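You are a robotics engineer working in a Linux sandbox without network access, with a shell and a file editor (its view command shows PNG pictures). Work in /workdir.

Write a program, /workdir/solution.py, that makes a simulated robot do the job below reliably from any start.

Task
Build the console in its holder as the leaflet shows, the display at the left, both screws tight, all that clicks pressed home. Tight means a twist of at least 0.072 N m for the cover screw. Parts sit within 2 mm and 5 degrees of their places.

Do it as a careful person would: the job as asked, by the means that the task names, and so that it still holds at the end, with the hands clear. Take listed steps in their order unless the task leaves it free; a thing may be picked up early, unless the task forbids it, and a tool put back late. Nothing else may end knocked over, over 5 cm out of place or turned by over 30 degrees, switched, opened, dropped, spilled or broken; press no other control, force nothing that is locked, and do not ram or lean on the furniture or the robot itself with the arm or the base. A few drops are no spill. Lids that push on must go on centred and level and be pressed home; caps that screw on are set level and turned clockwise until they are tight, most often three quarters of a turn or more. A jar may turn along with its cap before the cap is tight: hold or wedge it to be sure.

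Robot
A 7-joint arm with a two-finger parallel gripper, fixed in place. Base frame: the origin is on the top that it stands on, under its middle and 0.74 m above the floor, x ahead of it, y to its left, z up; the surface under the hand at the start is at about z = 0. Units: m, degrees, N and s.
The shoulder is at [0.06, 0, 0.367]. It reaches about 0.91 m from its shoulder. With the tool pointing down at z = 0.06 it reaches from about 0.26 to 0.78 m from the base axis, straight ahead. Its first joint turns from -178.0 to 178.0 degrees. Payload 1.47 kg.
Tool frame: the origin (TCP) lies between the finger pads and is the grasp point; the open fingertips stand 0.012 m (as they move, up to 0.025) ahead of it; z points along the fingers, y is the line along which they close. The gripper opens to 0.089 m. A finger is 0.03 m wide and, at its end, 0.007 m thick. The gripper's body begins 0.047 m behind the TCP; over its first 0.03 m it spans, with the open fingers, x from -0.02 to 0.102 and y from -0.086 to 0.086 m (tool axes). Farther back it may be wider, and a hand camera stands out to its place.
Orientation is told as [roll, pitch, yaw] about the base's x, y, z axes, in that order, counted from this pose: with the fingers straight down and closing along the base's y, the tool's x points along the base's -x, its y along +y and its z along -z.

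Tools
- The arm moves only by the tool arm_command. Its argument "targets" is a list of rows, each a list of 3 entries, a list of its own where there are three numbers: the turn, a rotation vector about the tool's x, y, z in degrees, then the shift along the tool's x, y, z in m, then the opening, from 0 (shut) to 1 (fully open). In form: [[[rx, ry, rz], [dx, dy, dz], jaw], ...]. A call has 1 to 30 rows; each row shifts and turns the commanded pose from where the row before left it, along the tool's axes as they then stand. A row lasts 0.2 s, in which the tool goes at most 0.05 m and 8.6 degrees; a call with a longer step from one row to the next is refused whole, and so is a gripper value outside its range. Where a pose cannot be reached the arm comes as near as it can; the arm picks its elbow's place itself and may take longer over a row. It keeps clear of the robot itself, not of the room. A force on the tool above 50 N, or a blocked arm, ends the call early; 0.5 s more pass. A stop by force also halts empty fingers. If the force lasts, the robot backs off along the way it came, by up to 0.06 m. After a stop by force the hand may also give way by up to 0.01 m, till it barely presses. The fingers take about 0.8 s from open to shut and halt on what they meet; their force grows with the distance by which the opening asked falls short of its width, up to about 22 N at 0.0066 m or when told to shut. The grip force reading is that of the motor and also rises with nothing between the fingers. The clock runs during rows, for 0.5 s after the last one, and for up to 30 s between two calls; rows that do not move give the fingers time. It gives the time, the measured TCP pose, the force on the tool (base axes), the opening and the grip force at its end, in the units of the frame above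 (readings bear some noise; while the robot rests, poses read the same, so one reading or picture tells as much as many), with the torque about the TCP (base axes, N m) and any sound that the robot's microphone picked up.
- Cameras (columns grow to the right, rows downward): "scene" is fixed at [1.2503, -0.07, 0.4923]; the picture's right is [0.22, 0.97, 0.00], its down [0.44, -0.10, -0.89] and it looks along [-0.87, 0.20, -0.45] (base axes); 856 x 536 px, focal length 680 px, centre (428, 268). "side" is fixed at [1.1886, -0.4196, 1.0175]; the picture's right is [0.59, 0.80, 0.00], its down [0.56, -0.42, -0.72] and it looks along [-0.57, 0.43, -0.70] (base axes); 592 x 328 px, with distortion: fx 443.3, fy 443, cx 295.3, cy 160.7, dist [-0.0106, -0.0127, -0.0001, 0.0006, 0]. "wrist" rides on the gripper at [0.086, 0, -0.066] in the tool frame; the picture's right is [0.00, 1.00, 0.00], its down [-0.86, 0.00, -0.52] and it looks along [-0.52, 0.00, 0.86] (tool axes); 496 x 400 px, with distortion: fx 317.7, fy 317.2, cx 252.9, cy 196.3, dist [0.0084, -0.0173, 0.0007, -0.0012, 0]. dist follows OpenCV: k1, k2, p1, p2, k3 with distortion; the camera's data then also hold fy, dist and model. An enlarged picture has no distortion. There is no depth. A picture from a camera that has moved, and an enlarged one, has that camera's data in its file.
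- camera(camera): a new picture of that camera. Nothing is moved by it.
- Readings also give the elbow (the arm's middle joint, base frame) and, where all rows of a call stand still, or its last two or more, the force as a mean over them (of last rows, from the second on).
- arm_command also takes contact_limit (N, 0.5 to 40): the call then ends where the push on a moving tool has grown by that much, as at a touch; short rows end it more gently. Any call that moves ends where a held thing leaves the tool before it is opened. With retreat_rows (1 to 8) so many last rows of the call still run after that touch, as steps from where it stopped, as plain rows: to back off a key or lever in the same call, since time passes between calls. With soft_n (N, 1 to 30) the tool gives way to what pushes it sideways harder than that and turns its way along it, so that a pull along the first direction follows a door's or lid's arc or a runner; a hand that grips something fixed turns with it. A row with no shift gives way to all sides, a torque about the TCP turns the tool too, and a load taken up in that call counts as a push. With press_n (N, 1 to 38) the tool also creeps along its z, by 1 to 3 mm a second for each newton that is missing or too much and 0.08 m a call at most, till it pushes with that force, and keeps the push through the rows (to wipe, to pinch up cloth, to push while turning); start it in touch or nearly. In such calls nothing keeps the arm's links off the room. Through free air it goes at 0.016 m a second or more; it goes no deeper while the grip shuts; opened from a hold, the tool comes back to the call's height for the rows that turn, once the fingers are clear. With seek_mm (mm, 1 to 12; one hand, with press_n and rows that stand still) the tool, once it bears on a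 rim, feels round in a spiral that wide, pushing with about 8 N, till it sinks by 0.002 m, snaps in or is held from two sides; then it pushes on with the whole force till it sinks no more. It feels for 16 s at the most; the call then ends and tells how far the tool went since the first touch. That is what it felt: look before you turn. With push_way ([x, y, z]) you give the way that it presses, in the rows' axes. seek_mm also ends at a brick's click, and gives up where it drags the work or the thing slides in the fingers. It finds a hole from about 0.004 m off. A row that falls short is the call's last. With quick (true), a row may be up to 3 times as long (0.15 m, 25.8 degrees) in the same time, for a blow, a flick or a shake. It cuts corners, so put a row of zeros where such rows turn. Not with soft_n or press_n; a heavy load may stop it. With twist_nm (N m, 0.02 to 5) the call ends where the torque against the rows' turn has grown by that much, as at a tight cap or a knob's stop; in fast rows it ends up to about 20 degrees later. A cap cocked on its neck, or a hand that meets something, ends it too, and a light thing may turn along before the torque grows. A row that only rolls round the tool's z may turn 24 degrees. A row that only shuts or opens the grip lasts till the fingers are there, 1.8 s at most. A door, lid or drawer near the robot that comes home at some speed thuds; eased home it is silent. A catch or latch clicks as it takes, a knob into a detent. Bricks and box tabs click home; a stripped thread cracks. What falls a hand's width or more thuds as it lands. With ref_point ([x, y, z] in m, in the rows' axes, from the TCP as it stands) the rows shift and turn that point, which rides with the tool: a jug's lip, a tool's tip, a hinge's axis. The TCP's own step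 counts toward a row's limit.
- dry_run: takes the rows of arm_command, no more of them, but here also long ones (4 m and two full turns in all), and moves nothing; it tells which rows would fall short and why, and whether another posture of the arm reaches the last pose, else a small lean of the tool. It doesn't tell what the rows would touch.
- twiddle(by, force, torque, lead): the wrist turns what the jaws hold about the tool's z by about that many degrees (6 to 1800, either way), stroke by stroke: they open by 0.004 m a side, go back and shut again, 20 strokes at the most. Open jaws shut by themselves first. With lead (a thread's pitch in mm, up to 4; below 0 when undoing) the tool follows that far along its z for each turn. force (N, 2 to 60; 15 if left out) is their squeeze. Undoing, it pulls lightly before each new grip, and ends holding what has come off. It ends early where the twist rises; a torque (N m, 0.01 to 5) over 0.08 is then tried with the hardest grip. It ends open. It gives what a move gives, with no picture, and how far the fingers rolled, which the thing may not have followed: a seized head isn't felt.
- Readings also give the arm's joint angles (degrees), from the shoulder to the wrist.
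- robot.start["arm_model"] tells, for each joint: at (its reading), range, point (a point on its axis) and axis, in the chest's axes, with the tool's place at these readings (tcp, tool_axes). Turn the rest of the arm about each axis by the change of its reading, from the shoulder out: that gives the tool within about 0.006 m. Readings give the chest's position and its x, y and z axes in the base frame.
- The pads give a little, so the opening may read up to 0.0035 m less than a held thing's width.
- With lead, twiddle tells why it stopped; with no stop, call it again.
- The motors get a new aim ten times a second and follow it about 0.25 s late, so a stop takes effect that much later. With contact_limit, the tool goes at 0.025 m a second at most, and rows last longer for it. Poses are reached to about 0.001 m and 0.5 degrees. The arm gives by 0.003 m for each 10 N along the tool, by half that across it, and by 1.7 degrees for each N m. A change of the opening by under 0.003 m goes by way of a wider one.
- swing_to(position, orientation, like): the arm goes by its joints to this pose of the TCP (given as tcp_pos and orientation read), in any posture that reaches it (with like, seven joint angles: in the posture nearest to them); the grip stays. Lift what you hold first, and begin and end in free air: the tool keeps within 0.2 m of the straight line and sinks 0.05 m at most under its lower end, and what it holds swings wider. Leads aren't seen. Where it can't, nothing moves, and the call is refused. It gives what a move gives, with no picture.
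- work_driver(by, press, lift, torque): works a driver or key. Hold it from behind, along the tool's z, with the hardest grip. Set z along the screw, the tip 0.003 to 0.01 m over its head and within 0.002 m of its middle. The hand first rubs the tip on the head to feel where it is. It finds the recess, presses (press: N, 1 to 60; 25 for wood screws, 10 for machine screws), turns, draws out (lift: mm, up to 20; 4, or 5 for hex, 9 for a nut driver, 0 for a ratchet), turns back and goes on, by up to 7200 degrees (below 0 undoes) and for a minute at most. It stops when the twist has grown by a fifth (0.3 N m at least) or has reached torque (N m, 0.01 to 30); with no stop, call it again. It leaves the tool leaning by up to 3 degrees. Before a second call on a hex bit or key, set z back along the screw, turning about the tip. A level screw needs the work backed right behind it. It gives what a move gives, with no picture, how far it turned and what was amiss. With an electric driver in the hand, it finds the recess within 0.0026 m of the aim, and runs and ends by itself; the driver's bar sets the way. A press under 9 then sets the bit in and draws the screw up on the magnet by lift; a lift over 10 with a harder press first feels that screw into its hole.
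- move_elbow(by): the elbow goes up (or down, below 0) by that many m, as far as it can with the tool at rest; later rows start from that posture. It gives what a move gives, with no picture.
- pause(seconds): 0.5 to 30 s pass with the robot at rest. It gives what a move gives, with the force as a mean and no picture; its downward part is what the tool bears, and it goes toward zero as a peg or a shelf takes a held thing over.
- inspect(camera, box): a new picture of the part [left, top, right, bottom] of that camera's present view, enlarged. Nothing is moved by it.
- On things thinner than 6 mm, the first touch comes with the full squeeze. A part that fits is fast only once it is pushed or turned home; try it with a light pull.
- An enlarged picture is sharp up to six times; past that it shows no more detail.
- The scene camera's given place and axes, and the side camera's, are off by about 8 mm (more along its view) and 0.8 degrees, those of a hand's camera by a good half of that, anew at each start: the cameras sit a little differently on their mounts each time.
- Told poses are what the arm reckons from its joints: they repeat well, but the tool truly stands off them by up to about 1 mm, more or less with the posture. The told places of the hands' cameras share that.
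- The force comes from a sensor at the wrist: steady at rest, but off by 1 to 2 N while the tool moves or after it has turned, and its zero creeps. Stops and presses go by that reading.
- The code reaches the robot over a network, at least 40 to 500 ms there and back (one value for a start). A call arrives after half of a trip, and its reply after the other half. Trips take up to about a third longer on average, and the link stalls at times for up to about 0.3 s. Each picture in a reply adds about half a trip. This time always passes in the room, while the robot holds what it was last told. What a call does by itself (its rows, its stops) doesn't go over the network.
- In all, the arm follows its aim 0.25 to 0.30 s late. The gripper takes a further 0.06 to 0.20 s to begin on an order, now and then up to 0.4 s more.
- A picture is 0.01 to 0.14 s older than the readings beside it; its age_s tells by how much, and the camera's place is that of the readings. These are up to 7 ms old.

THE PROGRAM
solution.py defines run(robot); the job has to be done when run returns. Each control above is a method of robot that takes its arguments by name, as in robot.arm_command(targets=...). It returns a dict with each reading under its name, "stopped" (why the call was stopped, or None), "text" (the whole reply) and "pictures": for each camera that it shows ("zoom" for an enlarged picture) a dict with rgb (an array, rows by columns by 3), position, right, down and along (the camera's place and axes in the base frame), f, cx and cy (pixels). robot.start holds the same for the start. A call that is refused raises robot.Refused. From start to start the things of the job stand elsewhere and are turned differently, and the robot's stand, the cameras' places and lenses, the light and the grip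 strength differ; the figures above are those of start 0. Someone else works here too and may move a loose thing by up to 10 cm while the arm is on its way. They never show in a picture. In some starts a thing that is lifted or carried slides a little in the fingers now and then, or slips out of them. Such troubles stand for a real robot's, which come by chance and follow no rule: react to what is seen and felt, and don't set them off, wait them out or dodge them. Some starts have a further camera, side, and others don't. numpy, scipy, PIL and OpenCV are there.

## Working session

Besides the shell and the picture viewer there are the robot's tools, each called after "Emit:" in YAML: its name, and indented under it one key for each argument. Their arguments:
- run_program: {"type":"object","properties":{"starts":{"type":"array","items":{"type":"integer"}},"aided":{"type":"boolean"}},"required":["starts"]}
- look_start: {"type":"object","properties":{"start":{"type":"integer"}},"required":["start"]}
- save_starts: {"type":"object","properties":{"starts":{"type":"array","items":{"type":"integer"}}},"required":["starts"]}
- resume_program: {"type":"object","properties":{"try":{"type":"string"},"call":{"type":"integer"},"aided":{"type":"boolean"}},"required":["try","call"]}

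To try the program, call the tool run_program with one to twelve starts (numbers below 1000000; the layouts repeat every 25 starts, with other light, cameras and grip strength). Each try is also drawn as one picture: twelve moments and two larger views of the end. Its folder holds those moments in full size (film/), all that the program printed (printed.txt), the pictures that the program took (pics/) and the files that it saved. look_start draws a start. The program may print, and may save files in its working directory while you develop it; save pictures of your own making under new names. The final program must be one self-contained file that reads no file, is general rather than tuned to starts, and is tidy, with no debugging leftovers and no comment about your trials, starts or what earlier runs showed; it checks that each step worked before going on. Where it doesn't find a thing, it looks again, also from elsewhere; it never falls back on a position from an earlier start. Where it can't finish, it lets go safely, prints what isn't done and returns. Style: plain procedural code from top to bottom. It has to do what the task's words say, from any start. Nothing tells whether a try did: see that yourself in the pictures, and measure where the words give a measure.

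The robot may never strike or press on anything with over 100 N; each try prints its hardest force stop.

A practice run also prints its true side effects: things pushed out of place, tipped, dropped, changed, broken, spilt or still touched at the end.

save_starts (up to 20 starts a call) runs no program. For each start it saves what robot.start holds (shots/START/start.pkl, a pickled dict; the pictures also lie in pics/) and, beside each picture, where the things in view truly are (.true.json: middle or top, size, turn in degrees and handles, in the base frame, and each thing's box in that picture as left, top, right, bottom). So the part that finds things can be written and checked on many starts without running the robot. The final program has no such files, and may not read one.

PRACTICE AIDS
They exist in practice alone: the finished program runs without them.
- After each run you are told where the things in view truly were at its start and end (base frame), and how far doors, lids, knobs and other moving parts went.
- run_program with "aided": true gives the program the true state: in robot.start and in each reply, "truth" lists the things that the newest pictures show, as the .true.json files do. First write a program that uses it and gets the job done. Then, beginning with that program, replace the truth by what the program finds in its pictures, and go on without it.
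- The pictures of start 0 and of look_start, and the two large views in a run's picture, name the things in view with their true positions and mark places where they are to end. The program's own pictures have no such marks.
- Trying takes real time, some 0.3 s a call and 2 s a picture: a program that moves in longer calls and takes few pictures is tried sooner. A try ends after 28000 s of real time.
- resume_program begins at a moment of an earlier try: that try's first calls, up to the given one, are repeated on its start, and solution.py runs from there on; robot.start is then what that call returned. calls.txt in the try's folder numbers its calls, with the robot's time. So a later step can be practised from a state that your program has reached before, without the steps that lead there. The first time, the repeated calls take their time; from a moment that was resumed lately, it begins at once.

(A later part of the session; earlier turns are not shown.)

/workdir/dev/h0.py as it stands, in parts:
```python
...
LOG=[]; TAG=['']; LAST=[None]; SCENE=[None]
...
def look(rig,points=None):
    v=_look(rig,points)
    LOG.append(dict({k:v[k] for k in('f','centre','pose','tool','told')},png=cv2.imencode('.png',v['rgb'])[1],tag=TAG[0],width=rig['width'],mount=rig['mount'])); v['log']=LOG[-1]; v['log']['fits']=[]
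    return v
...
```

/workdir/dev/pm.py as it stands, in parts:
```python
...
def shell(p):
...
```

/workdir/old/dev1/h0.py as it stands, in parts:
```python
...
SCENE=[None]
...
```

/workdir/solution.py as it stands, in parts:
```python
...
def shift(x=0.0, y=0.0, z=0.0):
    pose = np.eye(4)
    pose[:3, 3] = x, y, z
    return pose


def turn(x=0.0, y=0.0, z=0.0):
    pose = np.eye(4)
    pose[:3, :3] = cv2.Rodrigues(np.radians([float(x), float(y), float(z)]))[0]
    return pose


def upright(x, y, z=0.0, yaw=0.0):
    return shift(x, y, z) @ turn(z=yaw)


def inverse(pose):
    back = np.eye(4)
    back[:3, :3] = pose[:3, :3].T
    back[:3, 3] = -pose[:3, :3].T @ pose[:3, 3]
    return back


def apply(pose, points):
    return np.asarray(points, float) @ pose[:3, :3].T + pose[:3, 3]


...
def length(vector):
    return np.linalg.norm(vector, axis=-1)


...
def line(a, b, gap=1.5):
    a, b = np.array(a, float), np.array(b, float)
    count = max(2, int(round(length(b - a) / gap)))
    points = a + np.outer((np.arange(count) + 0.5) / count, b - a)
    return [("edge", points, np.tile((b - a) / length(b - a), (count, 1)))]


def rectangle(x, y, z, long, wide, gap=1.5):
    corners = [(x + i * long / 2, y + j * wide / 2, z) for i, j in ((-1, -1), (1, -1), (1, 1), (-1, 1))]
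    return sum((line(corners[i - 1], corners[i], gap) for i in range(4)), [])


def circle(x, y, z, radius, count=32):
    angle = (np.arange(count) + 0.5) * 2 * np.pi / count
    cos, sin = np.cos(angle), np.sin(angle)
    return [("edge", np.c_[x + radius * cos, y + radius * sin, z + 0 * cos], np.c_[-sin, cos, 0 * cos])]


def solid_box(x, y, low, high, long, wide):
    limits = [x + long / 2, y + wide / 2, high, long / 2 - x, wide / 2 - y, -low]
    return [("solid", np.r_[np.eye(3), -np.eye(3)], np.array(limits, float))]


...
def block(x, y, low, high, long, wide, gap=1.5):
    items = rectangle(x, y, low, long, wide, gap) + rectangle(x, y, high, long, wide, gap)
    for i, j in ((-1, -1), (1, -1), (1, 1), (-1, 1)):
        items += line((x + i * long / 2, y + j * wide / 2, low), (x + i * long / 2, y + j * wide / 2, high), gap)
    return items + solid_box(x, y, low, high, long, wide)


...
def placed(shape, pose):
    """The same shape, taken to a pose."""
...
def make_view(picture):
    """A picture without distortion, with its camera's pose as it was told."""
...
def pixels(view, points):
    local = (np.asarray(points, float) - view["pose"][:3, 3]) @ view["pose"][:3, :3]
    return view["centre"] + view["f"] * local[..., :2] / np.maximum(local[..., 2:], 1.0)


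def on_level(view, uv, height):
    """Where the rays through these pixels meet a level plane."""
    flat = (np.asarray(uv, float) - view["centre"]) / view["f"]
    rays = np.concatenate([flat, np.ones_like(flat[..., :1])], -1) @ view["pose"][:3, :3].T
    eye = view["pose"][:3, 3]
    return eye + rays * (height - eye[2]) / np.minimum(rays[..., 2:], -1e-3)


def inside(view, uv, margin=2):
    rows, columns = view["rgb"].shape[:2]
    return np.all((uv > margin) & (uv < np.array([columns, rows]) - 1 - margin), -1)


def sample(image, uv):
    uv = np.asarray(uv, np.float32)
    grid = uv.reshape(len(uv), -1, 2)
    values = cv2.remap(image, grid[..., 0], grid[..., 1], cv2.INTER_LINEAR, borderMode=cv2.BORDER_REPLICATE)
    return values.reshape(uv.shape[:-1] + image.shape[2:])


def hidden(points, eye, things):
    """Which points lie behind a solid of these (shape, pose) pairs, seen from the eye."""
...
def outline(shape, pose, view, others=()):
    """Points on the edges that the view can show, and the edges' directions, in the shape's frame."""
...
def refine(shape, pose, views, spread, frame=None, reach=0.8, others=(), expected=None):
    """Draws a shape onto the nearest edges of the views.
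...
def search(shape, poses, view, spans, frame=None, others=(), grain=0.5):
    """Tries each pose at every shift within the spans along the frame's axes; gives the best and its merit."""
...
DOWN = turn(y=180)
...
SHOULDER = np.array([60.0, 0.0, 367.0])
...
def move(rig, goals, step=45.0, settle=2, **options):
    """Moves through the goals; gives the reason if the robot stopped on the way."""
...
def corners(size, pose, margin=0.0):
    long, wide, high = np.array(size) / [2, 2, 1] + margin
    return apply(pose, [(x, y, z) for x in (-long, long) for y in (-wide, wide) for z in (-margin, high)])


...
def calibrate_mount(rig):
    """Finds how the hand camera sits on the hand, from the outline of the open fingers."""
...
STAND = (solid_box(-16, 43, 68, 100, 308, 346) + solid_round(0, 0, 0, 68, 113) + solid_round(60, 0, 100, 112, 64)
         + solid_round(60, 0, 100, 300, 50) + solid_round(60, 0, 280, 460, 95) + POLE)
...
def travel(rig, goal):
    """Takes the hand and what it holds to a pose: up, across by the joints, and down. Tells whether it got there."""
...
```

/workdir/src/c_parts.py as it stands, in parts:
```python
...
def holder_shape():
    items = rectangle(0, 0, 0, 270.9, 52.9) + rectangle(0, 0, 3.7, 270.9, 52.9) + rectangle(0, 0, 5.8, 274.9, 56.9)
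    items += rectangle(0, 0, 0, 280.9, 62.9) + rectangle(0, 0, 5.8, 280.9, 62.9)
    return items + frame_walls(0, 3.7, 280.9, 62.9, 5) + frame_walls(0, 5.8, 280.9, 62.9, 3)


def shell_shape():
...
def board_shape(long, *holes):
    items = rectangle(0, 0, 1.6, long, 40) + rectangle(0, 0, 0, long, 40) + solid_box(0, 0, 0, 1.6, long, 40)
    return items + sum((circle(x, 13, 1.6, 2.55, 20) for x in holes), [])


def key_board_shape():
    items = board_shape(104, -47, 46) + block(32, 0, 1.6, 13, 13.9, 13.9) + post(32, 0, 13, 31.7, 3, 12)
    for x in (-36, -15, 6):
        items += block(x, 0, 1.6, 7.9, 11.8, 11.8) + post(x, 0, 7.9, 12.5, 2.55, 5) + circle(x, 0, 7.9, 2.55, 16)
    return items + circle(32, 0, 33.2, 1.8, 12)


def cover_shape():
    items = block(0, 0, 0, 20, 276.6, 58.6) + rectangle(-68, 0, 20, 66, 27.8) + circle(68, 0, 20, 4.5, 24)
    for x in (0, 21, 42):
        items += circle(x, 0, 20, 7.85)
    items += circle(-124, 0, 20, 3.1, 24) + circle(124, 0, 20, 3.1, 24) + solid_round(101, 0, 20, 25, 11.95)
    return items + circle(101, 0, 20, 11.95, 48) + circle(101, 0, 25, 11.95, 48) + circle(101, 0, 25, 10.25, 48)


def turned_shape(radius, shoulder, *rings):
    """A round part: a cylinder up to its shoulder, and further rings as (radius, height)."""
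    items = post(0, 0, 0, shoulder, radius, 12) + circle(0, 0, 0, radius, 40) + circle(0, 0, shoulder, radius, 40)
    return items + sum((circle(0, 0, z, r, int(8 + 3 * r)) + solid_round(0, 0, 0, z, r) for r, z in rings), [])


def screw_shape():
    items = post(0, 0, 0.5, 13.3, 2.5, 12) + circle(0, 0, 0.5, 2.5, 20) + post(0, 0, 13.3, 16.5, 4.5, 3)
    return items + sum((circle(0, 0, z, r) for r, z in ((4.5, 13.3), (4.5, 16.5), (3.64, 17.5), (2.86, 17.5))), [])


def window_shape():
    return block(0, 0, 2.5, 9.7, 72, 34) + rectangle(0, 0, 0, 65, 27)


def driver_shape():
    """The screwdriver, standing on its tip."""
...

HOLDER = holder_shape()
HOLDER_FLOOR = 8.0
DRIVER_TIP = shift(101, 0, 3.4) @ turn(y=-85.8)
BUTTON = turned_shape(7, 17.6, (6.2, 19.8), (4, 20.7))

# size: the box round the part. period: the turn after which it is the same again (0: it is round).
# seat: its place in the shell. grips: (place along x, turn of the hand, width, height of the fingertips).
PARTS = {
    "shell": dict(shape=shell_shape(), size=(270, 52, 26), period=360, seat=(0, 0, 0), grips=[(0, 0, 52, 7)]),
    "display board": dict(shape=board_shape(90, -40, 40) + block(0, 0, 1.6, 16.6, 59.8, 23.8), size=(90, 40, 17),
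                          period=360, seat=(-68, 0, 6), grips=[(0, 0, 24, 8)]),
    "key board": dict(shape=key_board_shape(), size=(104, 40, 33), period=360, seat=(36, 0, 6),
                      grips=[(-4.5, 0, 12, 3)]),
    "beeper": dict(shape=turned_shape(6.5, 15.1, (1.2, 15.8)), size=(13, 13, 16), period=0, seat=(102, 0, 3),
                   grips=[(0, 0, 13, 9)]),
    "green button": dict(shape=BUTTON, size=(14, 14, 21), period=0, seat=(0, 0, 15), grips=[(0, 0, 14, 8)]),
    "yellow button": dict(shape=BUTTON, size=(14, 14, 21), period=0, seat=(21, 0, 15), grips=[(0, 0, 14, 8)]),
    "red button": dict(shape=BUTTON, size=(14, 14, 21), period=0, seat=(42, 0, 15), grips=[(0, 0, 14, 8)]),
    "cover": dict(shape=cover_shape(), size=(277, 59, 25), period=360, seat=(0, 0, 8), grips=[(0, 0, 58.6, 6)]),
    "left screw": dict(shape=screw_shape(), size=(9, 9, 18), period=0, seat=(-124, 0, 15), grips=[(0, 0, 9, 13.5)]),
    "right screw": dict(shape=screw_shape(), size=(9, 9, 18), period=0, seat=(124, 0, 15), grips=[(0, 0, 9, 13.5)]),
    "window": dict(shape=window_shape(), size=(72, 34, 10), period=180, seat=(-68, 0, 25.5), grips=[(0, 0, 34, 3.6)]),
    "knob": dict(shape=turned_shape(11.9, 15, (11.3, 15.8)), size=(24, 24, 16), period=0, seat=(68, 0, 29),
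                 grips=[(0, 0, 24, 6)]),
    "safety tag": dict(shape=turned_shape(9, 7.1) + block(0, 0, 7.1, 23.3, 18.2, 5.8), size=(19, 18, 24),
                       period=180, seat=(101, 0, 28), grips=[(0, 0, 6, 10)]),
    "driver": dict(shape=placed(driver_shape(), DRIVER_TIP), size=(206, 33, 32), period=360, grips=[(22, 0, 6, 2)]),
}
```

View /workdir/view/m1.jpg

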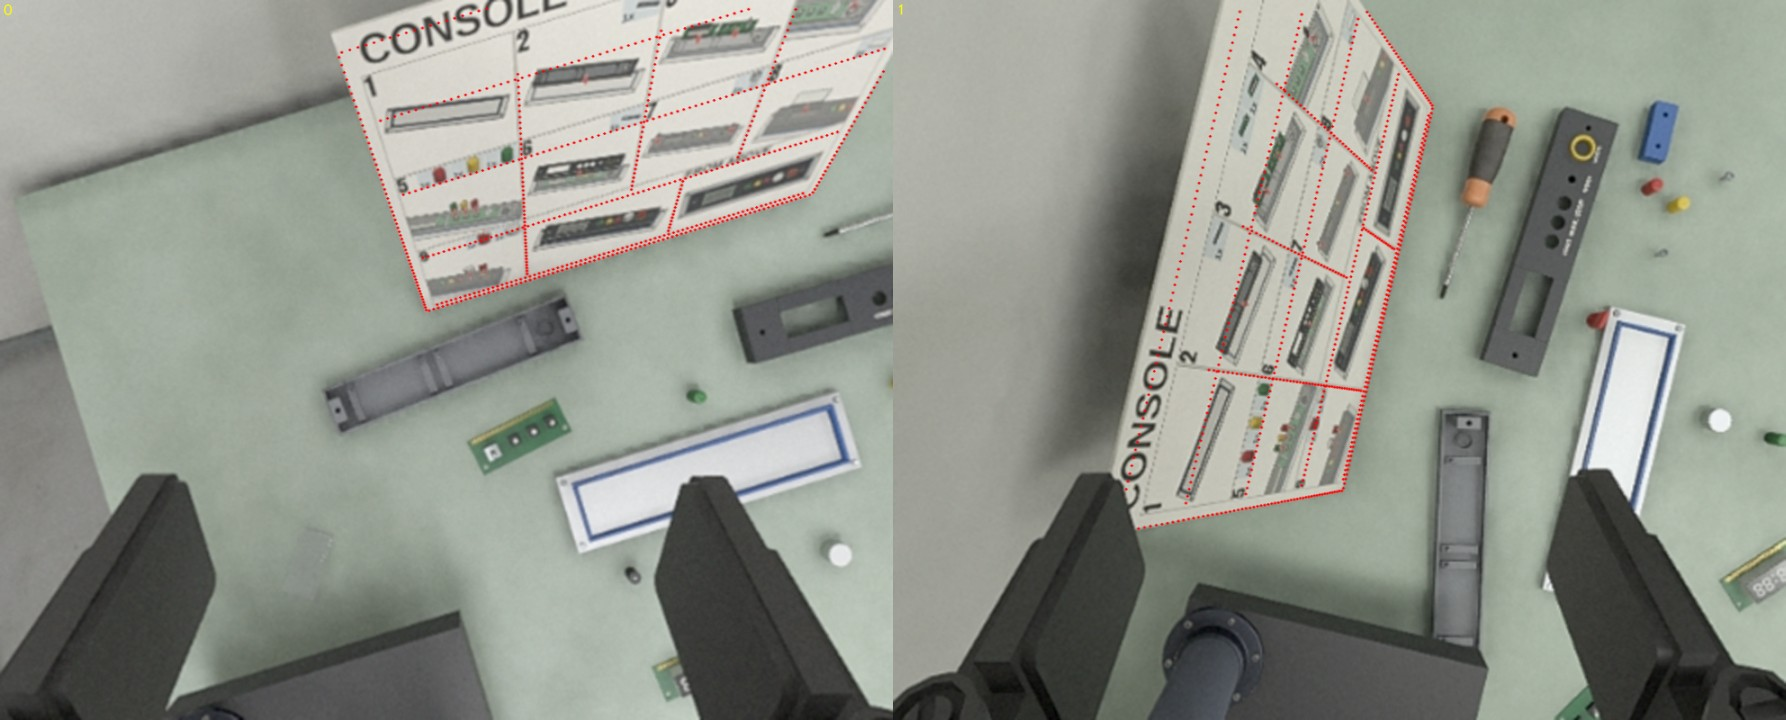

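```bash
cd /workdir; python - <<'E'
s=open('src/c_parts.py').read()
s=s[:s.index('HOLDER = holder_shape()')]
s=s.replace('''    return block(0, 0, 2.5, 9.7, 72, 34) + rectangle(0, 0, 0, 65, 27)
''','''    return block(0, 0, 3.2, 9.9, 71.4, 33.6) + rectangle(0, 0, 0, 64.4, 26.6)


def leaflet_shape():
    """The leaflet's edges and ruling; its frame lies in the middle of its foot."""
    items = rectangle(0, 151, 0, 420, 302, 6)
    for y in (9, 94, 179, 264):
        items += line((-200, y, 0), (200, y, 0), 14)
    for x, low in ((-100, 9), (0, 94), (100, 94)):
        items += line((x, low, 0), (x, 264, 0), 14)
    return placed(items, shift(z=2) @ turn(x=60))
''')
s+='''HOLDER = holder_shape()
HOLDER_FLOOR = 8.0
HOLDER_BULK = solid_box(0, 0, -HOLDER_FLOOR, 2, 308, 83) + solid_box(0, 0, 0, 6, 281, 63)
LEAFLET = leaflet_shape()
LEAFLET_BULK = placed(solid_box(0, 151, -40, 2, 420, 306), turn(x=60)) + solid_box(0, 97, 0, 6, 420, 194) + solid_box(
    0, 165, 0, 200, 420, 60)
WALL = [("solid", np.array([[0.0, -1.0, 0.0]]), np.array([-195.0]))]
DRIVER_TIP = shift(101, 0, 3.4) @ turn(y=-85.8)


def part(shape, size, colour, period, seat, *grips):
    """size: the box round it. period: the turn after which it is the same again (0: it is round).

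    seat: its place in the shell. A grip: its place along x, the turn of the hand (None: any), its width,
    and the height of the fingertips. The first grip is the one to fit it with; the others serve to move it.
    """
    return dict(shape=shape, size=size, colour=colour, period=period, seat=seat, grips=grips)


def button(colour, x):
    shape = turned_shape(7, 17.6, (6.2, 19.8), (4, 20.7))
    return part(shape, (14, 14, 21), colour, 0, (x, 0, 15), (0, None, 14, 8))


PARTS = {
    "cover": part(cover_shape(), (277, 59, 25), "grey", 360, (0, 0, 9), *[(x, 0, 58.6, 6) for x in (0, -35, 35, -70, 70)]),
    "shell": part(shell_shape(), (270, 52, 26), "grey", 360, (0, 0, 0), (0, 0, 52, 7),
                  *[(x, 0, 52, 2) for x in (0, -35, 35, -70, 70)]),
    "driver": part(placed(driver_shape(), DRIVER_TIP), (206, 33, 32), "handle", 360, None,
                   (-52, 0, 32, 8), (22, 0, 6, 2), (40, 0, 6, 2)),
    "screw block": part(block(0, 0, 0, 14, 60, 24), (60, 24, 14), "blue", 180, None),
    "display board": part(board_shape(90, -40, 40) + block(0, 0, 1.6, 16.6, 59.8, 23.8), (90, 40, 17), "green", 360,
                          (-68, 0, 6), (0, 0, 24, 8), (0, 90, 60, 6)),
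    "key board": part(key_board_shape(), (104, 40, 33), "green", 360, (36, 0, 6), (-4.5, 0, 12, 3), (32, None, 6, 17)),
    "safety tag": part(turned_shape(9, 7.4) + block(0, 0, 7.4, 23, 18.2, 5.8), (19, 19, 23), "red", 180,
                       (101, 0, 29.5), (0, 0, 6, 10), (0, 90, 18, 10), (0, None, 18, 1.5)),
    "red button": button("red", 42),
    "yellow button": button("yellow", 21),
    "green button": button("green", 0),
    "knob": part(turned_shape(11.7, 14.8, (11.2, 15.6)), (24, 24, 16), "grey", 0, (68, 0, 29.5), (0, None, 23.5, 6)),
    "beeper": part(turned_shape(6.5, 15.1, (1.2, 15.8)), (13, 13, 16), "dark", 0, (102, 0, 3), (0, None, 13, 9)),
    "left screw": part(screw_shape(), (9, 9, 18), "busy", 0, (-124, 0, 19.8), (0, None, 9, 13)),
    "right screw": part(screw_shape(), (9, 9, 18), "busy", 0, (124, 0, 19.8), (0, None, 9, 13)),
    "window": part(window_shape(), (72, 34, 10), "hazy", 180, (-68, 0, 25.5), (0, 0, 34, 4.2), (0, 90, 71.5, 3)),
}


'''
open('src/c_parts.py','w').write(s)
E
cat > src/g_find.py <<'E'
# ---------------------------------------------------------------- finding the things

TABLE_TINT = np.array([0.88, 1.0, 0.87], np.float32)

# Where the camera looks from: bearing from the holder's, distance from the shoulder, height, and the hand's lean.
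OVERVIEWS = [(0, 530, 580, 33), (33, 530, 580, 24), (-33, 530, 580, 24)]
FURTHER_VIEWS = [(-30, 430, 340, 5), (25, 430, 340, 5), (60, 440, 480, 15), (25, 680, 480, 42), (-20, 680, 480, 42),
                 (-60, 440, 480, 15), (0, 560, 400, 12)]


def bearing_of(pose):
    return np.degrees(np.arctan2(pose[1, 3] - SHOULDER[1], pose[0, 3] - SHOULDER[0]))


def vantage(bearing, distance, height, lean):
    """The tool's pose that puts the camera there; with a lean of 31 degrees it looks straight down."""
    return upright(*SHOULDER[:2], height, bearing) @ upright(distance, 0, 0, 180) @ DOWN @ turn(y=lean) @ shift(-86, 0, 66)


def panorama(rig):
    """The hand camera's whole view, pieced together from nine enlarged pictures."""
    whole = look(rig)
    size, zoom = np.array(whole["rgb"].shape[1::-1]), 2.75
    rough = cv2.resize(whole["light"], None, fx=zoom, fy=zoom, interpolation=cv2.INTER_LINEAR)
    view = dict(whole, f=whole["f"] * zoom, centre=(whole["centre"] + 0.5) * zoom - 0.5)
    total, weights = 1e-4 * rough, np.full_like(rough, 1e-4)
    for corner in [(u, v) for u in (0, 0.32, 0.64) for v in (0, 0.32, 0.64)]:
        flat = (np.add(corner, [[0], [0.36]]) * size - whole["centre"]) / whole["f"]
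        tile = look(rig, apply(whole["pose"], 100 * np.c_[flat, [1, 1]]))
        scale = view["f"] / tile["f"]
        onto = np.c_[np.diag(scale), view["centre"] - scale * tile["centre"]]
        rows, columns = (np.clip(np.minimum(np.arange(n), np.arange(n)[::-1]) - 2, 0, 40) for n in tile["rgb"].shape[:2])
        weight = cv2.warpAffine(np.outer(rows, columns).astype(np.float32), onto, rough.shape[1::-1])[..., None]
        light = cv2.warpAffine(tile["light"], onto, rough.shape[1::-1], flags=cv2.INTER_CUBIC)
        gain = cv2.blur(rough * weight + 1, (151, 151)) / cv2.blur(light * weight + 1, (151, 151))
        total, weights = total + weight * light * gain, weights + weight
    light = np.clip(total / weights, 0, 255)
    return dict(view, light=light, rgb=light.astype(np.uint8), hiders=view["hiders"] + [(STAND, np.eye(4))])


def blue_frame(view):
    """The pose of the blue patch that has the size of the holder's rim, or None."""
    red, green, blue = cv2.split(view["light"])
    mask = ((blue > 1.4 * red + 10) & (blue > 1.2 * green)).astype(np.uint8)
    count, labels = cv2.connectedComponents(cv2.dilate(mask, np.ones((3, 3))))
    pose, least = None, 50.0
    for label in range(1, count):
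        points = on_level(view, np.argwhere((labels == label) & (mask > 0))[:, ::-1], HOLDER_FLOOR + 3)
        middle, sides, angle = cv2.minAreaRect(points[:, :2].astype(np.float32))
        misfit = abs(max(sides) - 285) + abs(min(sides) - 68)
        if misfit < least and length(middle) < 900:
            pose, least = upright(*middle, HOLDER_FLOOR, angle + 90 * (sides[1] > sides[0])), misfit
    return pose


def find_leaflet(holder, views):
    """The leaflet's pose and how well it fits. It stands beside the holder, facing it."""
    fits = []
    for view in views:
        for side in (holder, holder @ turn(z=180)):
            poses = [side @ upright(0, 270, -HOLDER_FLOOR, yaw) for yaw in np.arange(-7.5, 8, 1.5)]
            pose = search(LEAFLET, poses, view, (260, 70, 0), side, grain=4.0)[0]
            pose = search(LEAFLET, [pose @ turn(z=yaw) for yaw in np.arange(-1, 1.1, 0.5)], view, (8, 8, 0), grain=1.0)[0]
            fits.append(refine(LEAFLET, pose, views, (5, 5, 1, 0.5, 0.1, 2), reach=3))
    return max(fits, key=lambda fit: fit[1])


def colour_maps(rig, view):
    """How much each pixel looks like each kind of thing, with the light judged by the table's colour."""
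    around = apply(rig["holder"], [(x, y, -HOLDER_FLOOR) for x in range(-400, 401, 8) for y in range(-160, 221, 8)])
    around = around[inside(view, pixels(view, around)) & ~hidden(around, view["pose"][:3, 3], view["hiders"])]
    smooth = cv2.GaussianBlur(view["light"], (0, 0), 1.2) + 3
    if len(around) > 600:
        colours = sample(smooth, pixels(view, around))
        greenness = colours[:, 1] / colours.sum(1)
        rig["table colour"] = np.median(colours[greenness > np.percentile(greenness, 35)], 0)
    red, green, blue = cv2.split(smooth * (TABLE_TINT / rig["table colour"]))
    greenness = 2 * green / (red + blue) - 1
    tone = np.log(smooth + 20)
    tone -= cv2.GaussianBlur(tone, (0, 0), 3)
    edges = np.sqrt(sum(cv2.Sobel(tone, -1, u, 1 - u, scale=0.125) ** 2 for u in (0, 1)).sum(2))
    edges = cv2.GaussianBlur(edges, (0, 0), 1)
    plain = (greenness > 0.08) & (greenness < 0.25) & (np.abs(red - blue) < 0.15 * green) & (green > 0.3)
    edges /= np.percentile(edges, 30)
    maps = {"red": (red > 1.6 * green) & (red > 1.6 * blue), "yellow": (green > 1.5 * blue) & (red > 1.5 * blue),
            "green": (green > 1.35 * red) & (green > 1.15 * blue), "blue": (blue > 1.4 * red) & (blue > 1.15 * green),
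            "grey": (greenness < 0.075) & (np.abs(red - blue) < 0.25 * green), "dark": (greenness < 0.11) & (green < 0.6),
            "handle": (greenness < 0.075) & (red > 0.95 * blue), "table": plain & (edges < 2.5),
            "busy": np.clip(edges / 5 - 0.5, 0, 1), "hazy": np.clip((0.15 - greenness) / 0.1, -0.5, 1) + 0.5 * (edges > 2.5)}
    return {colour: likeness.astype(np.float32) for colour, likeness in maps.items()}


def fill_outline(mask, view, points, value):
    cv2.fillConvexPoly(mask, cv2.convexHull(np.round(pixels(view, points)).astype(np.int32)), value)


def open_table(rig, view):
    """A mask of where the view shows the table's top, less the fixtures. Widens what is known of the table's outline."""
    rows, columns = view["rgb"].shape[:2]
    grid = np.stack(np.meshgrid(np.arange(2, columns, 4), np.arange(2, rows, 4)), -1)
    points = on_level(view, grid, 0.5).reshape(-1, 3)
    fixtures = [rig["fixtures"][name] for name in ("holder", "leaflet", "wall")]
    shown = ~hidden(points, view["pose"][:3, 3], view["hiders"] + fixtures) & (length(points[:, :2] - SHOULDER[:2]) < 950)
    shown = shown.reshape(grid.shape[:2]).astype(np.uint8)
    bare = cv2.blur(sample(view["colours"]["table"], grid) * shown, (9, 9)) > 0.9
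    count, labels, stats, _ = cv2.connectedComponentsWithStats(bare.astype(np.uint8))
    bare = cv2.dilate((bare & (stats[labels, cv2.CC_STAT_AREA] > 400)).astype(np.uint8), np.ones((9, 9)))
    known = np.r_[rig["table"], points[bare.ravel() > 0, :2]]
    rig["table"] = cv2.convexHull(known.astype(np.float32))[:, 0]
    return cv2.resize(cv2.erode(shown, np.ones((3, 3))), (columns, rows), interpolation=cv2.INTER_NEAREST)


def likely_places(view, likeness, size, count=3):
    """Poses at which a patch of this size stands out from its surroundings, the likeliest first."""
    cell = max(1.0, size[0] / 80)
    rows, columns = likeness.shape
    span = np.clip(on_level(view, [(0, 0), (columns, 0), (0, rows), (columns, rows)], 0)[:, :2], -900, 1000)
    grid = np.stack(np.meshgrid(*[np.arange(low, high, cell) for low, high in zip(span.min(0), span.max(0))]), -1)
    uv = pixels(view, np.dstack([grid, np.full(grid.shape[:2], 0.6 * size[2])]))
    plan = sample(cv2.GaussianBlur(likeness, (0, 0), cell / 2), uv) * inside(view, uv)
    steps = np.arange(-int((size[0] / 2 + 20) / cell), int((size[0] / 2 + 20) / cell) + 1) * cell
    yaws, scores = np.arange(0, 180, 180 if size[0] == size[1] else 5 if size[0] > 150 else 10), []
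    for yaw in np.radians(yaws):
        local = (steps + 1j * steps[:, None]) * np.exp(-1j * yaw)
        beyond = np.maximum(np.abs(local.real) - size[0] / 2, np.abs(local.imag) - size[1] / 2)
        patch, ring = beyond < -0.06 * size[1], (beyond > 5) & (beyond < 12)
        scores.append(cv2.filter2D(plan, -1, (patch / patch.sum() - ring / ring.sum()).astype(np.float32)))
    score, best, places = np.max(scores, 0), np.argmax(scores, 0), []
    while len(places) < count and score.max() > 0.15:
        peak = np.unravel_index(score.argmax(), score.shape)
        places.append(upright(*grid[peak], 0, yaws[best[peak]]))
        local = apply(inverse(places[-1]), np.dstack([grid, 0 * score]))
        score[np.all(np.abs(local[..., :2]) < 0.6 * np.array(size[:2]) + 8, -1)] = 0
    return places


def shown_share(view, name, pose):
    """The share of a part's top that the view takes in."""
    long, wide, high = PARTS[name]["size"]
    top = apply(pose, [(x, y, high) for x in np.linspace(-long / 2, long / 2, 9) for y in (-wide / 2, 0, wide / 2)])
    return np.mean(inside(view, pixels(view, top)) & ~hidden(top, view["pose"][:3, 3], view["hiders"]))


def match(name, guess, view, span, swivel, either_way=False):
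    """Fits a part that stands level near a guess; gives its pose and the share of its outline that is met."""
    shape, size, period = (PARTS[name][key] for key in ("shape", "size", "period"))
    fits, grain = [], max(0.5, size[0] / 200)
    step = np.degrees(2.6 * grain / size[0])
    yaws = np.arange(-int(swivel / step), int(swivel / step) + 1) * step if period else [0]
    for flip in (0, 180) if either_way and period == 360 else (0,):
        pose = search(shape, [guess @ turn(z=flip + yaw) for yaw in yaws], view, (*span, 0), guess, grain=grain)[0]
        fits.append(refine(shape, pose, [view], (3, 3, 0.01, 0.01, 0.01, 3 if period else 0.01), reach=2.4 * grain))
    return max(fits, key=lambda fit: fit[1])


def sightings(rig, view, name):
    """Fits of a part at the places where the view shows something like it that no other part accounts for."""
    size, free = PARTS[name]["size"], np.zeros_like(view["open"])
    rim = np.concatenate([np.linspace(a, b, 20) for a, b in zip(rig["table"], np.roll(rig["table"], 1, 0))])
    fill_outline(free, view, np.c_[rim, 0 * rim[:, 0]], 1)
    for other, pose in rig["poses"].items():
        fill_outline(free, view, corners(PARTS[other]["size"], pose, 2.5), 0)
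    likeness = view["colours"][PARTS[name]["colour"]] * free * view["open"]
    if name == "driver":
        handles = likely_places(view, likeness, (100, 30, 28))
        return [match(name, handle @ turn(z=flip) @ shift(53), view, (22, 16), 12) for handle in handles for flip in (0, 180)]
    guesses = likely_places(view, likeness, size, 5 if name.endswith("screw") or name == "window" else 3)
    span = 5 + size[0] / 7, 5 + size[1] / 7
    fits = [match(name, guess, view, span, 90 if size[0] < 30 else 5 + 800 / size[0], True) for guess in guesses]
    for x in (-15, 15) if name.endswith("screw") and "screw block" in rig["poses"] else ():
        hole = rig["poses"]["screw block"] @ shift(x, 0, 8)
        head = pixels(view, apply(hole, circle(0, 0, 17, 3)[0][1]))
        taken = any(length((pose - hole)[:2, 3]) < 6 for pose in rig["poses"].values())
        if not taken and sample(view["colours"]["blue"], head).mean() < 0.35:
            fits.append(match(name, hole, view, (1.5, 1.5), 0))
    return fits


def spot_parts(rig, views):
    """Enters the parts that these views show and whose places are not known."""
    for view in views:
        view["colours"] = colour_maps(rig, view)
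        view["open"] = open_table(rig, view)
    for name in PARTS:
        if name not in rig["poses"]:
            fits = [(pose, share * min(1, shown_share(view, name, pose) / 0.7)) for view in views
                    for pose, share in sightings(rig, view, name)]
            pose, share = max(fits, key=lambda fit: fit[1], default=(None, 0.0))
            if share > 0.55:
                rig["poses"][name] = pose


E
cat > dev/p3.py <<'E'
_pan=panorama
def panorama(rig):
    n=len(LOG); v=_pan(rig); del LOG[n:]
    LOG.append(dict({k:v[k] for k in('f','centre','pose','tool','told')},png=cv2.imencode('.png',v['rgb'])[1],tag='pan',width=rig['width'],mount=rig['mount'],fits=[])); v['log']=LOG[-1]
    return v
def job(rig):
    rig.update(poses={},fixtures={},holding=None,held=None)
    b=bearing_of(blue_frame(make_view(SCENE[0]))); F=[]; V=[]
    for db,*rest in OVERVIEWS:
        ok=travel(rig,vantage(b+db,*rest)); move(rig,[rig['aim']],settle=0)
        F=F or calibrate_mount(rig); V.append(panorama(rig)); print(ok,len(F),end=' ')
    H=blue_frame(V[0]); H,sh=refine(HOLDER,H,V[:1],(5,5,.5,.01,.01,2),reach=2.5); print('%.2f'%sh,end=' ')
    L,sh=find_leaflet(H,V); print('leaflet %.2f'%sh,end=' ')
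    rig['fixtures']={'leaflet':(LEAFLET_BULK,L),'wall':(WALL,L)}
    for db,*rest in FURTHER_VIEWS[:2]:
        print(travel(rig,vantage(b+db,*rest)),end=' '); move(rig,[rig['aim']],settle=0); panorama(rig)
E
cat src/[a-g]_*.py dev/h0.py dev/p3.py > solution.py
```

```text
(no output)
```

Emit:
run_program:
  starts: [0,4,5,10,12,15,22,34]
  aided: true

```text
start 0: the program ran to its end; ended at 31 s after 62 calls; force stops 0; side effects: none; picture: runs/026_start0/film.png
truly, at the start (base frame, m): console shell middle [0.235, 0.291, 0.013], turned -93.0 degrees; display board middle [0.158, 0.011, 0.008], turned 71.0 degrees; key board middle [0.357, -0.049, 0.017], turned 45.0 degrees; console cover middle [0.538, 0.21, 0.013], turned -4.0 degrees; green button middle [0.707, 0.077, 0.011], turned -99.0 degrees; yellow button middle [0.581, -0.098, 0.011], turned 97.0 degrees; red button middle [0.587, 0.298, 0.011], turned 78.0 degrees; cover screw middle [0.798, 0.135, 0.017], turned 0.0 degrees; cover screw middle [0.72, 0.155, 0.009], turned -165.0 degrees; beeper middle [0.442, 0.045, 0.008], turned -129.0 degrees; display window middle [0.066, 0.275, 0.005], turned -83.0 degrees; speed knob middle [0.763, 0.082, 0.008], turned 44.0 degrees; safety tag middle [0.583, 0.006, 0.012], turned 49.0 degrees
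truly, at the end (base frame, m): console shell middle [0.235, 0.291, 0.013], turned -93.0 degrees; display board middle [0.158, 0.011, 0.008], turned 71.0 degrees; key board middle [0.357, -0.049, 0.017], turned 45.0 degrees; console cover middle [0.538, 0.21, 0.013], turned -4.0 degrees; green button middle [0.707, 0.077, 0.011], turned -99.0 degrees; yellow button middle [0.581, -0.098, 0.011], turned 97.0 degrees; red button middle [0.587, 0.298, 0.011], turned 78.0 degrees; cover screw middle [0.798, 0.135, 0.017], turned 0.0 degrees; cover screw middle [0.72, 0.155, 0.009], turned -165.0 degrees; beeper middle [0.442, 0.045, 0.008], turned -129.0 degrees; display window middle [0.066, 0.275, 0.005], turned -83.0 degrees; speed knob middle [0.763, 0.082, 0.008], turned 44.0 degrees; safety tag middle [0.583, 0.006, 0.012], turned 49.0 degrees; console leaflet middle [0.516, 0.465, 0.133], turned -2.0 degrees
True 2 True 2 True 2 0.98 leaflet 0.70 True True

start 4: the program ran to its end; ended at 34 s after 62 calls; force stops 0; side effects: none; picture: runs/026_start4/film.png
truly, at the start (base frame, m): console shell middle [0.467, -0.379, 0.013], turned 128.0 degrees; display board middle [0.605, -0.015, 0.008], turned 110.0 degrees; key board middle [0.8, -0.288, 0.017], turned 102.0 degrees; console cover middle [0.263, -0.049, 0.013], turned 131.0 degrees; green button middle [0.394, 0.078, 0.011], turned -153.0 degrees; yellow button middle [0.407, -0.179, 0.011], turned 17.0 degrees; red button middle [0.312, 0.124, 0.011], turned 56.0 degrees; cover screw middle [0.299, 0.09, 0.009], turned 173.0 degrees; cover screw middle [0.341, 0.18, 0.009], turned 145.0 degrees; beeper middle [0.669, -0.447, 0.008], turned 24.0 degrees; display window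 middle [0.607, -0.316, 0.005], turned -171.0 degrees; speed knob middle [0.49, 0.038, 0.008], turned -144.0 degrees; safety tag middle [0.519, 0.145, 0.012], turned 132.0 degrees; console leaflet middle [0.192, -0.346, 0.133], turned 133.0 degrees; cross screwdriver middle [0.191, -0.135, 0.015], turned -40.0 degrees
truly, at the end (base frame, m): console shell middle [0.467, -0.379, 0.013], turned 128.0 degrees; display board middle [0.605, -0.015, 0.008], turned 110.0 degrees; key board middle [0.8, -0.288, 0.017], turned 102.0 degrees; console cover middle [0.263, -0.049, 0.013], turned 131.0 degrees; green button middle [0.394, 0.078, 0.011], turned -153.0 degrees; yellow button middle [0.407, -0.179, 0.011], turned 17.0 degrees; red button middle [0.312, 0.124, 0.011], turned 56.0 degrees; cover screw middle [0.299, 0.09, 0.009], turned 173.0 degrees; cover screw middle [0.341, 0.18, 0.009], turned 145.0 degrees; beeper middle [0.669, -0.447, 0.008], turned 24.0 degrees; display window middle [0.607, -0.316, 0.005], turned -171.0 degrees; speed knob middle [0.49, 0.038, 0.008], turned -144.0 degrees; safety tag middle [0.519, 0.145, 0.012], turned 132.0 degrees; cross screwdriver middle [0.191, -0.135, 0.015], turned -40.0 degrees
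True 2 True 2 True 2 0.97 leaflet 0.71 True True

start 5: the program ran to its end; ended at 58 s after 63 calls; force stops 0; side effects: none; picture: runs/026_start5/film.png
truly, at the start (base frame, m): console shell middle [0.634, -0.317, 0.013], turned -175.0 degrees; display board middle [0.766, -0.015, 0.008], turned -109.0 degrees; key board middle [0.767, -0.133, 0.017], turned 176.0 degrees; console cover middle [0.275, -0.248, 0.013], turned 180.0 degrees; green button middle [0.53, -0.253, 0.011], turned 8.0 degrees; yellow button middle [0.412, -0.305, 0.011], turned 96.0 degrees; red button middle [0.568, -0.244, 0.011], turned 162.0 degrees; cover screw middle [0.224, -0.146, 0.009], turned -51.0 degrees; cover screw middle [0.334, -0.085, 0.009], turned 168.0 degrees; beeper middle [0.561, 0.001, 0.008], turned 82.0 degrees; display window middle [0.873, -0.058, 0.005], turned 82.0 degrees; speed knob middle [0.397, -0.004, 0.008], turned 120.0 degrees; safety tag middle [0.448, -0.249, 0.012], turned 139.0 degrees
truly, at the end (base frame, m): console shell middle [0.634, -0.317, 0.013], turned -175.0 degrees; display board middle [0.766, -0.015, 0.008], turned -109.0 degrees; key board middle [0.767, -0.133, 0.017], turned 176.0 degrees; console cover middle [0.275, -0.248, 0.013], turned 180.0 degrees; green button middle [0.53, -0.253, 0.011], turned 8.0 degrees; yellow button middle [0.412, -0.305, 0.011], turned 96.0 degrees; red button middle [0.568, -0.244, 0.011], turned 162.0 degrees; cover screw middle [0.224, -0.146, 0.009], turned -51.0 degrees; cover screw middle [0.334, -0.085, 0.009], turned 168.0 degrees; beeper middle [0.561, 0.001, 0.008], turned 82.0 degrees; display window middle [0.873, -0.058, 0.005], turned 82.0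 degrees; speed knob middle [0.397, -0.004, 0.008], turned 120.0 degrees; safety tag middle [0.448, -0.249, 0.012], turned 139.0 degrees
True 2 True 2 True 2 0.94 leaflet 0.71 True True

start 10: the program ran to its end; ended at 45 s after 68 calls; force stops 0; side effects: none; picture: runs/026_start10/film.png
truly, at the start (base frame, m): console shell middle [0.748, -0.188, 0.013], turned -13.0 degrees; display board middle [0.571, 0.066, 0.008], turned 1.0 degrees; key board middle [0.691, -0.029, 0.017], turned -174.0 degrees; console cover middle [0.21, -0.209, 0.013], turned 177.0 degrees; green button middle [0.143, -0.084, 0.011], turned -94.0 degrees; yellow button middle [0.272, 0.021, 0.011], turned -33.0 degrees; red button middle [0.46, -0.234, 0.011], turned 107.0 degrees; cover screw middle [0.233, -0.13, 0.009], turned -9.0 degrees; cover screw middle [0.068, -0.135, 0.017], turned 180.0 degrees; beeper middle [0.752, -0.079, 0.008], turned 143.0 degrees; display window middle [0.847, -0.051, 0.005], turned -134.0 degrees; speed knob middle [0.466, -0.296, 0.008], turned -63.0 degrees; safety tag middle [0.446, -0.007, 0.012], turned -94.0 degrees; console leaflet middle [0.446, -0.462, 0.133], turned -179.0 degrees
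truly, at the end (base frame, m): console shell middle [0.748, -0.188, 0.013], turned -13.0 degrees; display board middle [0.571, 0.066, 0.008], turned 1.0 degrees; key board middle [0.691, -0.029, 0.017], turned -174.0 degrees; console cover middle [0.21, -0.209, 0.013], turned 177.0 degrees; green button middle [0.143, -0.084, 0.011], turned -94.0 degrees; yellow button middle [0.272, 0.021, 0.011], turned -33.0 degrees; red button middle [0.46, -0.234, 0.011], turned 107.0 degrees; cover screw middle [0.233, -0.13, 0.009], turned -9.0 degrees; cover screw middle [0.068, -0.135, 0.017], turned 180.0 degrees; beeper middle [0.752, -0.079, 0.008], turned 143.0 degrees; display window middle [0.847, -0.051, 0.005], turned -134.0 degrees; speed knob middle [0.466, -0.296, 0.008], turned -63.0 degrees; safety tag middle [0.446, -0.007, 0.012], turned -94.0 degrees
True 0 True 0 True 0 0.67 leaflet 0.52 True True

start 12: the program ran to its end; ended at 32 s after 62 calls; force stops 0; side effects: none; picture: runs/026_start12/film.png
truly, at the start (base frame, m): console shell middle [0.265, 0.412, 0.013], turned 1.0 degrees; display board middle [0.313, 0.076, 0.008], turned -65.0 degrees; key board middle [-0.031, 0.256, 0.017], turned -104.0 degrees; console cover middle [0.586, 0.377, 0.013], turned 3.0 degrees; green button middle [0.668, 0.206, 0.011], turned -65.0 degrees; yellow button middle [0.477, 0.085, 0.011], turned -32.0 degrees; red button middle [0.494, 0.173, 0.011], turned -150.0 degrees; cover screw middle [0.525, 0.137, 0.009], turned 84.0 degrees; cover screw middle [0.616, 0.148, 0.009], turned -4.0 degrees; beeper middle [0.12, 0.35, 0.008], turned 32.0 degrees; display window middle [0.199, 0.277, 0.005], turned -102.0 degrees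; speed knob middle [0.442, 0.127, 0.008], turned -131.0 degrees; safety tag middle [0.61, 0.215, 0.012], turned -148.0 degrees; console leaflet middle [0.349, 0.61, 0.133], turned 1.0 degrees
truly, at the end (base frame, m): console shell middle [0.265, 0.412, 0.013], turned 1.0 degrees; display board middle [0.313, 0.076, 0.008], turned -65.0 degrees; key board middle [-0.031, 0.256, 0.017], turned -104.0 degrees; console cover middle [0.586, 0.377, 0.013], turned 3.0 degrees; green button middle [0.668, 0.206, 0.011], turned -65.0 degrees; yellow button middle [0.477, 0.085, 0.011], turned -32.0 degrees; red button middle [0.494, 0.173, 0.011], turned -150.0 degrees; cover screw middle [0.525, 0.137, 0.009], turned 84.0 degrees; cover screw middle [0.616, 0.148, 0.009], turned -4.0 degrees; beeper middle [0.12, 0.35, 0.008], turned 32.0 degrees; display window middle [0.199, 0.277, 0.005], turned -102.0 degrees; speed knob middle [0.442, 0.127, 0.008], turned -131.0 degrees; safety tag middle [0.61, 0.215, 0.012], turned -148.0 degrees; console leaflet middle [0.349, 0.61, 0.133], turned 1.0 degrees
True 2 True 2 True 2 0.98 leaflet 0.84 True True

start 15: the program ran to its end; ended at 52 s after 64 calls; force stops 0; side effects: none; picture: runs/026_start15/film.png
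truly, at the start (base frame, m): console shell middle [0.659, -0.23, 0.013], turned -177.0 degrees; display board middle [0.522, 0.088, 0.008], turned -68.0 degrees; key board middle [0.705, -0.129, 0.017], turned -178.0 degrees; console cover middle [0.28, -0.218, 0.013], turned 179.0 degrees; green button middle [0.253, -0.153, 0.011], turned 97.0 degrees; yellow button middle [0.349, -0.283, 0.011], turned -7.0 degrees; red button middle [0.504, -0.017, 0.011], turned -24.0 degrees; cover screw middle [0.152, -0.135, 0.017], turned 180.0 degrees; cover screw middle [0.118, -0.135, 0.017], turned 180.0 degrees; beeper middle [0.644, -0.3, 0.008], turned -107.0 degrees; display window middle [0.798, -0.331, 0.005], turned -82.0 degrees; speed knob middle [0.593, -0.157, 0.008], turned -96.0 degrees; safety tag middle [0.463, -0.008, 0.012], turned -171.0 degrees; cross screwdriver middle [0.216, -0.286, 0.015], turned 2.0 degrees; console leaflet middle [0.5, -0.457, 0.133], turned 179.0 degrees
truly, at the end (base frame, m): console shell middle [0.659, -0.23, 0.013], turned -177.0 degrees; display board middle [0.522, 0.088, 0.008], turned -68.0 degrees; key board middle [0.705, -0.129, 0.017], turned -178.0 degrees; console cover middle [0.28, -0.218, 0.013], turned 179.0 degrees; green button middle [0.253, -0.153, 0.011], turned 97.0 degrees; yellow button middle [0.349, -0.283, 0.011], turned -7.0 degrees; red button middle [0.504, -0.017, 0.011], turned -24.0 degrees; cover screw middle [0.152, -0.135, 0.017], turned 180.0 degrees; cover screw middle [0.118, -0.135, 0.017], turned 180.0 degrees; beeper middle [0.644, -0.3, 0.008], turned -107.0 degrees; display window middle [0.798, -0.331, 0.005], turned -82.0 degrees; speed knob middle [0.593, -0.157, 0.008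], turned -96.0 degrees; safety tag middle [0.463, -0.008, 0.012], turned -171.0 degrees
True 2 True 2 True 2 0.96 leaflet 0.89 True True

start 22: the program ran to its end; ended at 37 s after 63 calls; force stops 0; side effects: none; picture: runs/026_start22/film.png
truly, at the start (base frame, m): console shell middle [0.636, -0.262, 0.013], turned 169.0 degrees; display board middle [0.53, 0.046, 0.008], turned 81.0 degrees; key board middle [0.746, -0.134, 0.017], turned 103.0 degrees; console cover middle [0.294, -0.216, 0.013], turned 179.0 degrees; green button middle [0.385, 0.028, 0.011], turned 169.0 degrees; yellow button middle [0.458, 0.023, 0.011], turned -99.0 degrees; red button middle [0.45, -0.036, 0.011], turned 169.0 degrees; cover screw middle [0.298, -0.065, 0.009], turned 103.0 degrees; cover screw middle [0.359, -0.016, 0.009], turned 120.0 degrees; beeper middle [0.826, -0.222, 0.008], turned -37.0 degrees; display window middle [0.811, -0.313, 0.005], turned -95.0 degrees; speed knob middle [0.465, -0.243, 0.008], turned -5.0 degrees; safety tag middle [0.265, 0.142, 0.012], turned -132.0 degrees
truly, at the end (base frame, m): console shell middle [0.636, -0.262, 0.013], turned 169.0 degrees; display board middle [0.53, 0.046, 0.008], turned 81.0 degrees; key board middle [0.746, -0.134, 0.017], turned 103.0 degrees; console cover middle [0.294, -0.216, 0.013], turned 179.0 degrees; green button middle [0.385, 0.028, 0.011], turned 169.0 degrees; yellow button middle [0.458, 0.023, 0.011], turned -99.0 degrees; red button middle [0.45, -0.036, 0.011], turned 169.0 degrees; cover screw middle [0.298, -0.065, 0.009], turned 103.0 degrees; cover screw middle [0.359, -0.016, 0.009], turned 120.0 degrees; beeper middle [0.826, -0.222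, 0.008], turned -37.0 degrees; display window middle [0.811, -0.313, 0.005], turned -95.0 degrees; speed knob middle [0.465, -0.243, 0.008], turned -5.0 degrees; safety tag middle [0.265, 0.142, 0.012], turned -132.0 degrees
True 2 True 2 True 2 0.96 leaflet 0.75 True True

start 34: the program ran to its end; ended at 38 s after 62 calls; force stops 0; side effects: none; picture: runs/026_start34/film.png
truly, at the start (base frame, m): console shell middle [0.5, 0.089, 0.013], turned -44.0 degrees; display board middle [0.324, -0.152, 0.008], turned 100.0 degrees; key board middle [0.22, 0.036, 0.017], turned -1.0 degrees; console cover middle [0.704, -0.193, 0.013], turned -44.0 degrees; green button middle [0.597, -0.294, 0.011], turned -48.0 degrees; yellow button middle [0.662, -0.251, 0.011], turned -152.0 degrees; red button middle [0.56, -0.098, 0.011], turned 150.0 degrees; cover screw middle [0.73, -0.328, 0.017], turned -45.0 degrees; cover screw middle [0.754, -0.352, 0.017], turned -45.0 degrees; beeper middle [0.239, 0.229, 0.008], turned -138.0 degrees; display window middle [0.284, 0.177, 0.005], turned 179.0 degrees; speed knob middle [0.521, -0.053, 0.008], turned -156.0 degrees; safety tag middle [0.507, -0.274, 0.012], turned 34.0 degrees
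truly, at the end (base frame, m): console shell middle [0.5, 0.089, 0.013], turned -44.0 degrees; display board middle [0.324, -0.152, 0.008], turned 100.0 degrees; key board middle [0.22, 0.036, 0.017], turned -1.0 degrees; console cover middle [0.704, -0.193, 0.013], turned -44.0 degrees; green button middle [0.597, -0.294, 0.011], turned -48.0 degrees; yellow button middle [0.662, -0.251, 0.011], turned -152.0 degrees; red button middle [0.56, -0.098, 0.011], turned 150.0 degrees; cover screw middle [0.73, -0.328, 0.017], turned -45.0 degrees; cover screw middle [0.754, -0.352, 0.017], turned -45.0 degrees; beeper middle [0.239, 0.229, 0.008], turned -138.0 degrees; display window middle [0.284, 0.177, 0.005], turned 179.0 degrees; speed knob middle [0.521, -0.053, 0.008], turned -156.0 degrees; safety tag middle [0.507, -0.274, 0.012], turned 34.0 degrees; console leaflet middle [0.654, 0.18, 0.133], turned -42.0 degrees
True 2 True 2 True 2 0.99 leaflet 0.83 True True
```

```bash
cd /workdir; ls -la --time-style=full-iso runs | tail -8 | cut -c40-; ls runs/026_start0 runs/026_start0/pics | head -20; du -sh runs; df -h . | tail -1
```

```text
23 00:11:54.949325468 +0000 026_start0
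23 00:12:12.041326093 +0000 026_start10
23 00:11:58.401325595 +0000 026_start12
23 00:12:31.253326795 +0000 026_start15
23 00:12:24.193326537 +0000 026_start22
23 00:12:24.205326538 +0000 026_start34
23 00:12:21.361326434 +0000 026_start4
23 00:12:16.725326264 +0000 026_start5
runs/026_start0:
calls.txt
film
film.png
log.pkl
pics
printed.txt
solution.py

runs/026_start0/pics:
000_scene.json
000_scene.png
000_side.json
000_side.png
000_wrist.json
000_wrist.png
003_zoom.json
003_zoom.png
004_zoom.json
004_zoom.png
846M	runs
/dev/vda        252G  2.4G   79G   3% /
```

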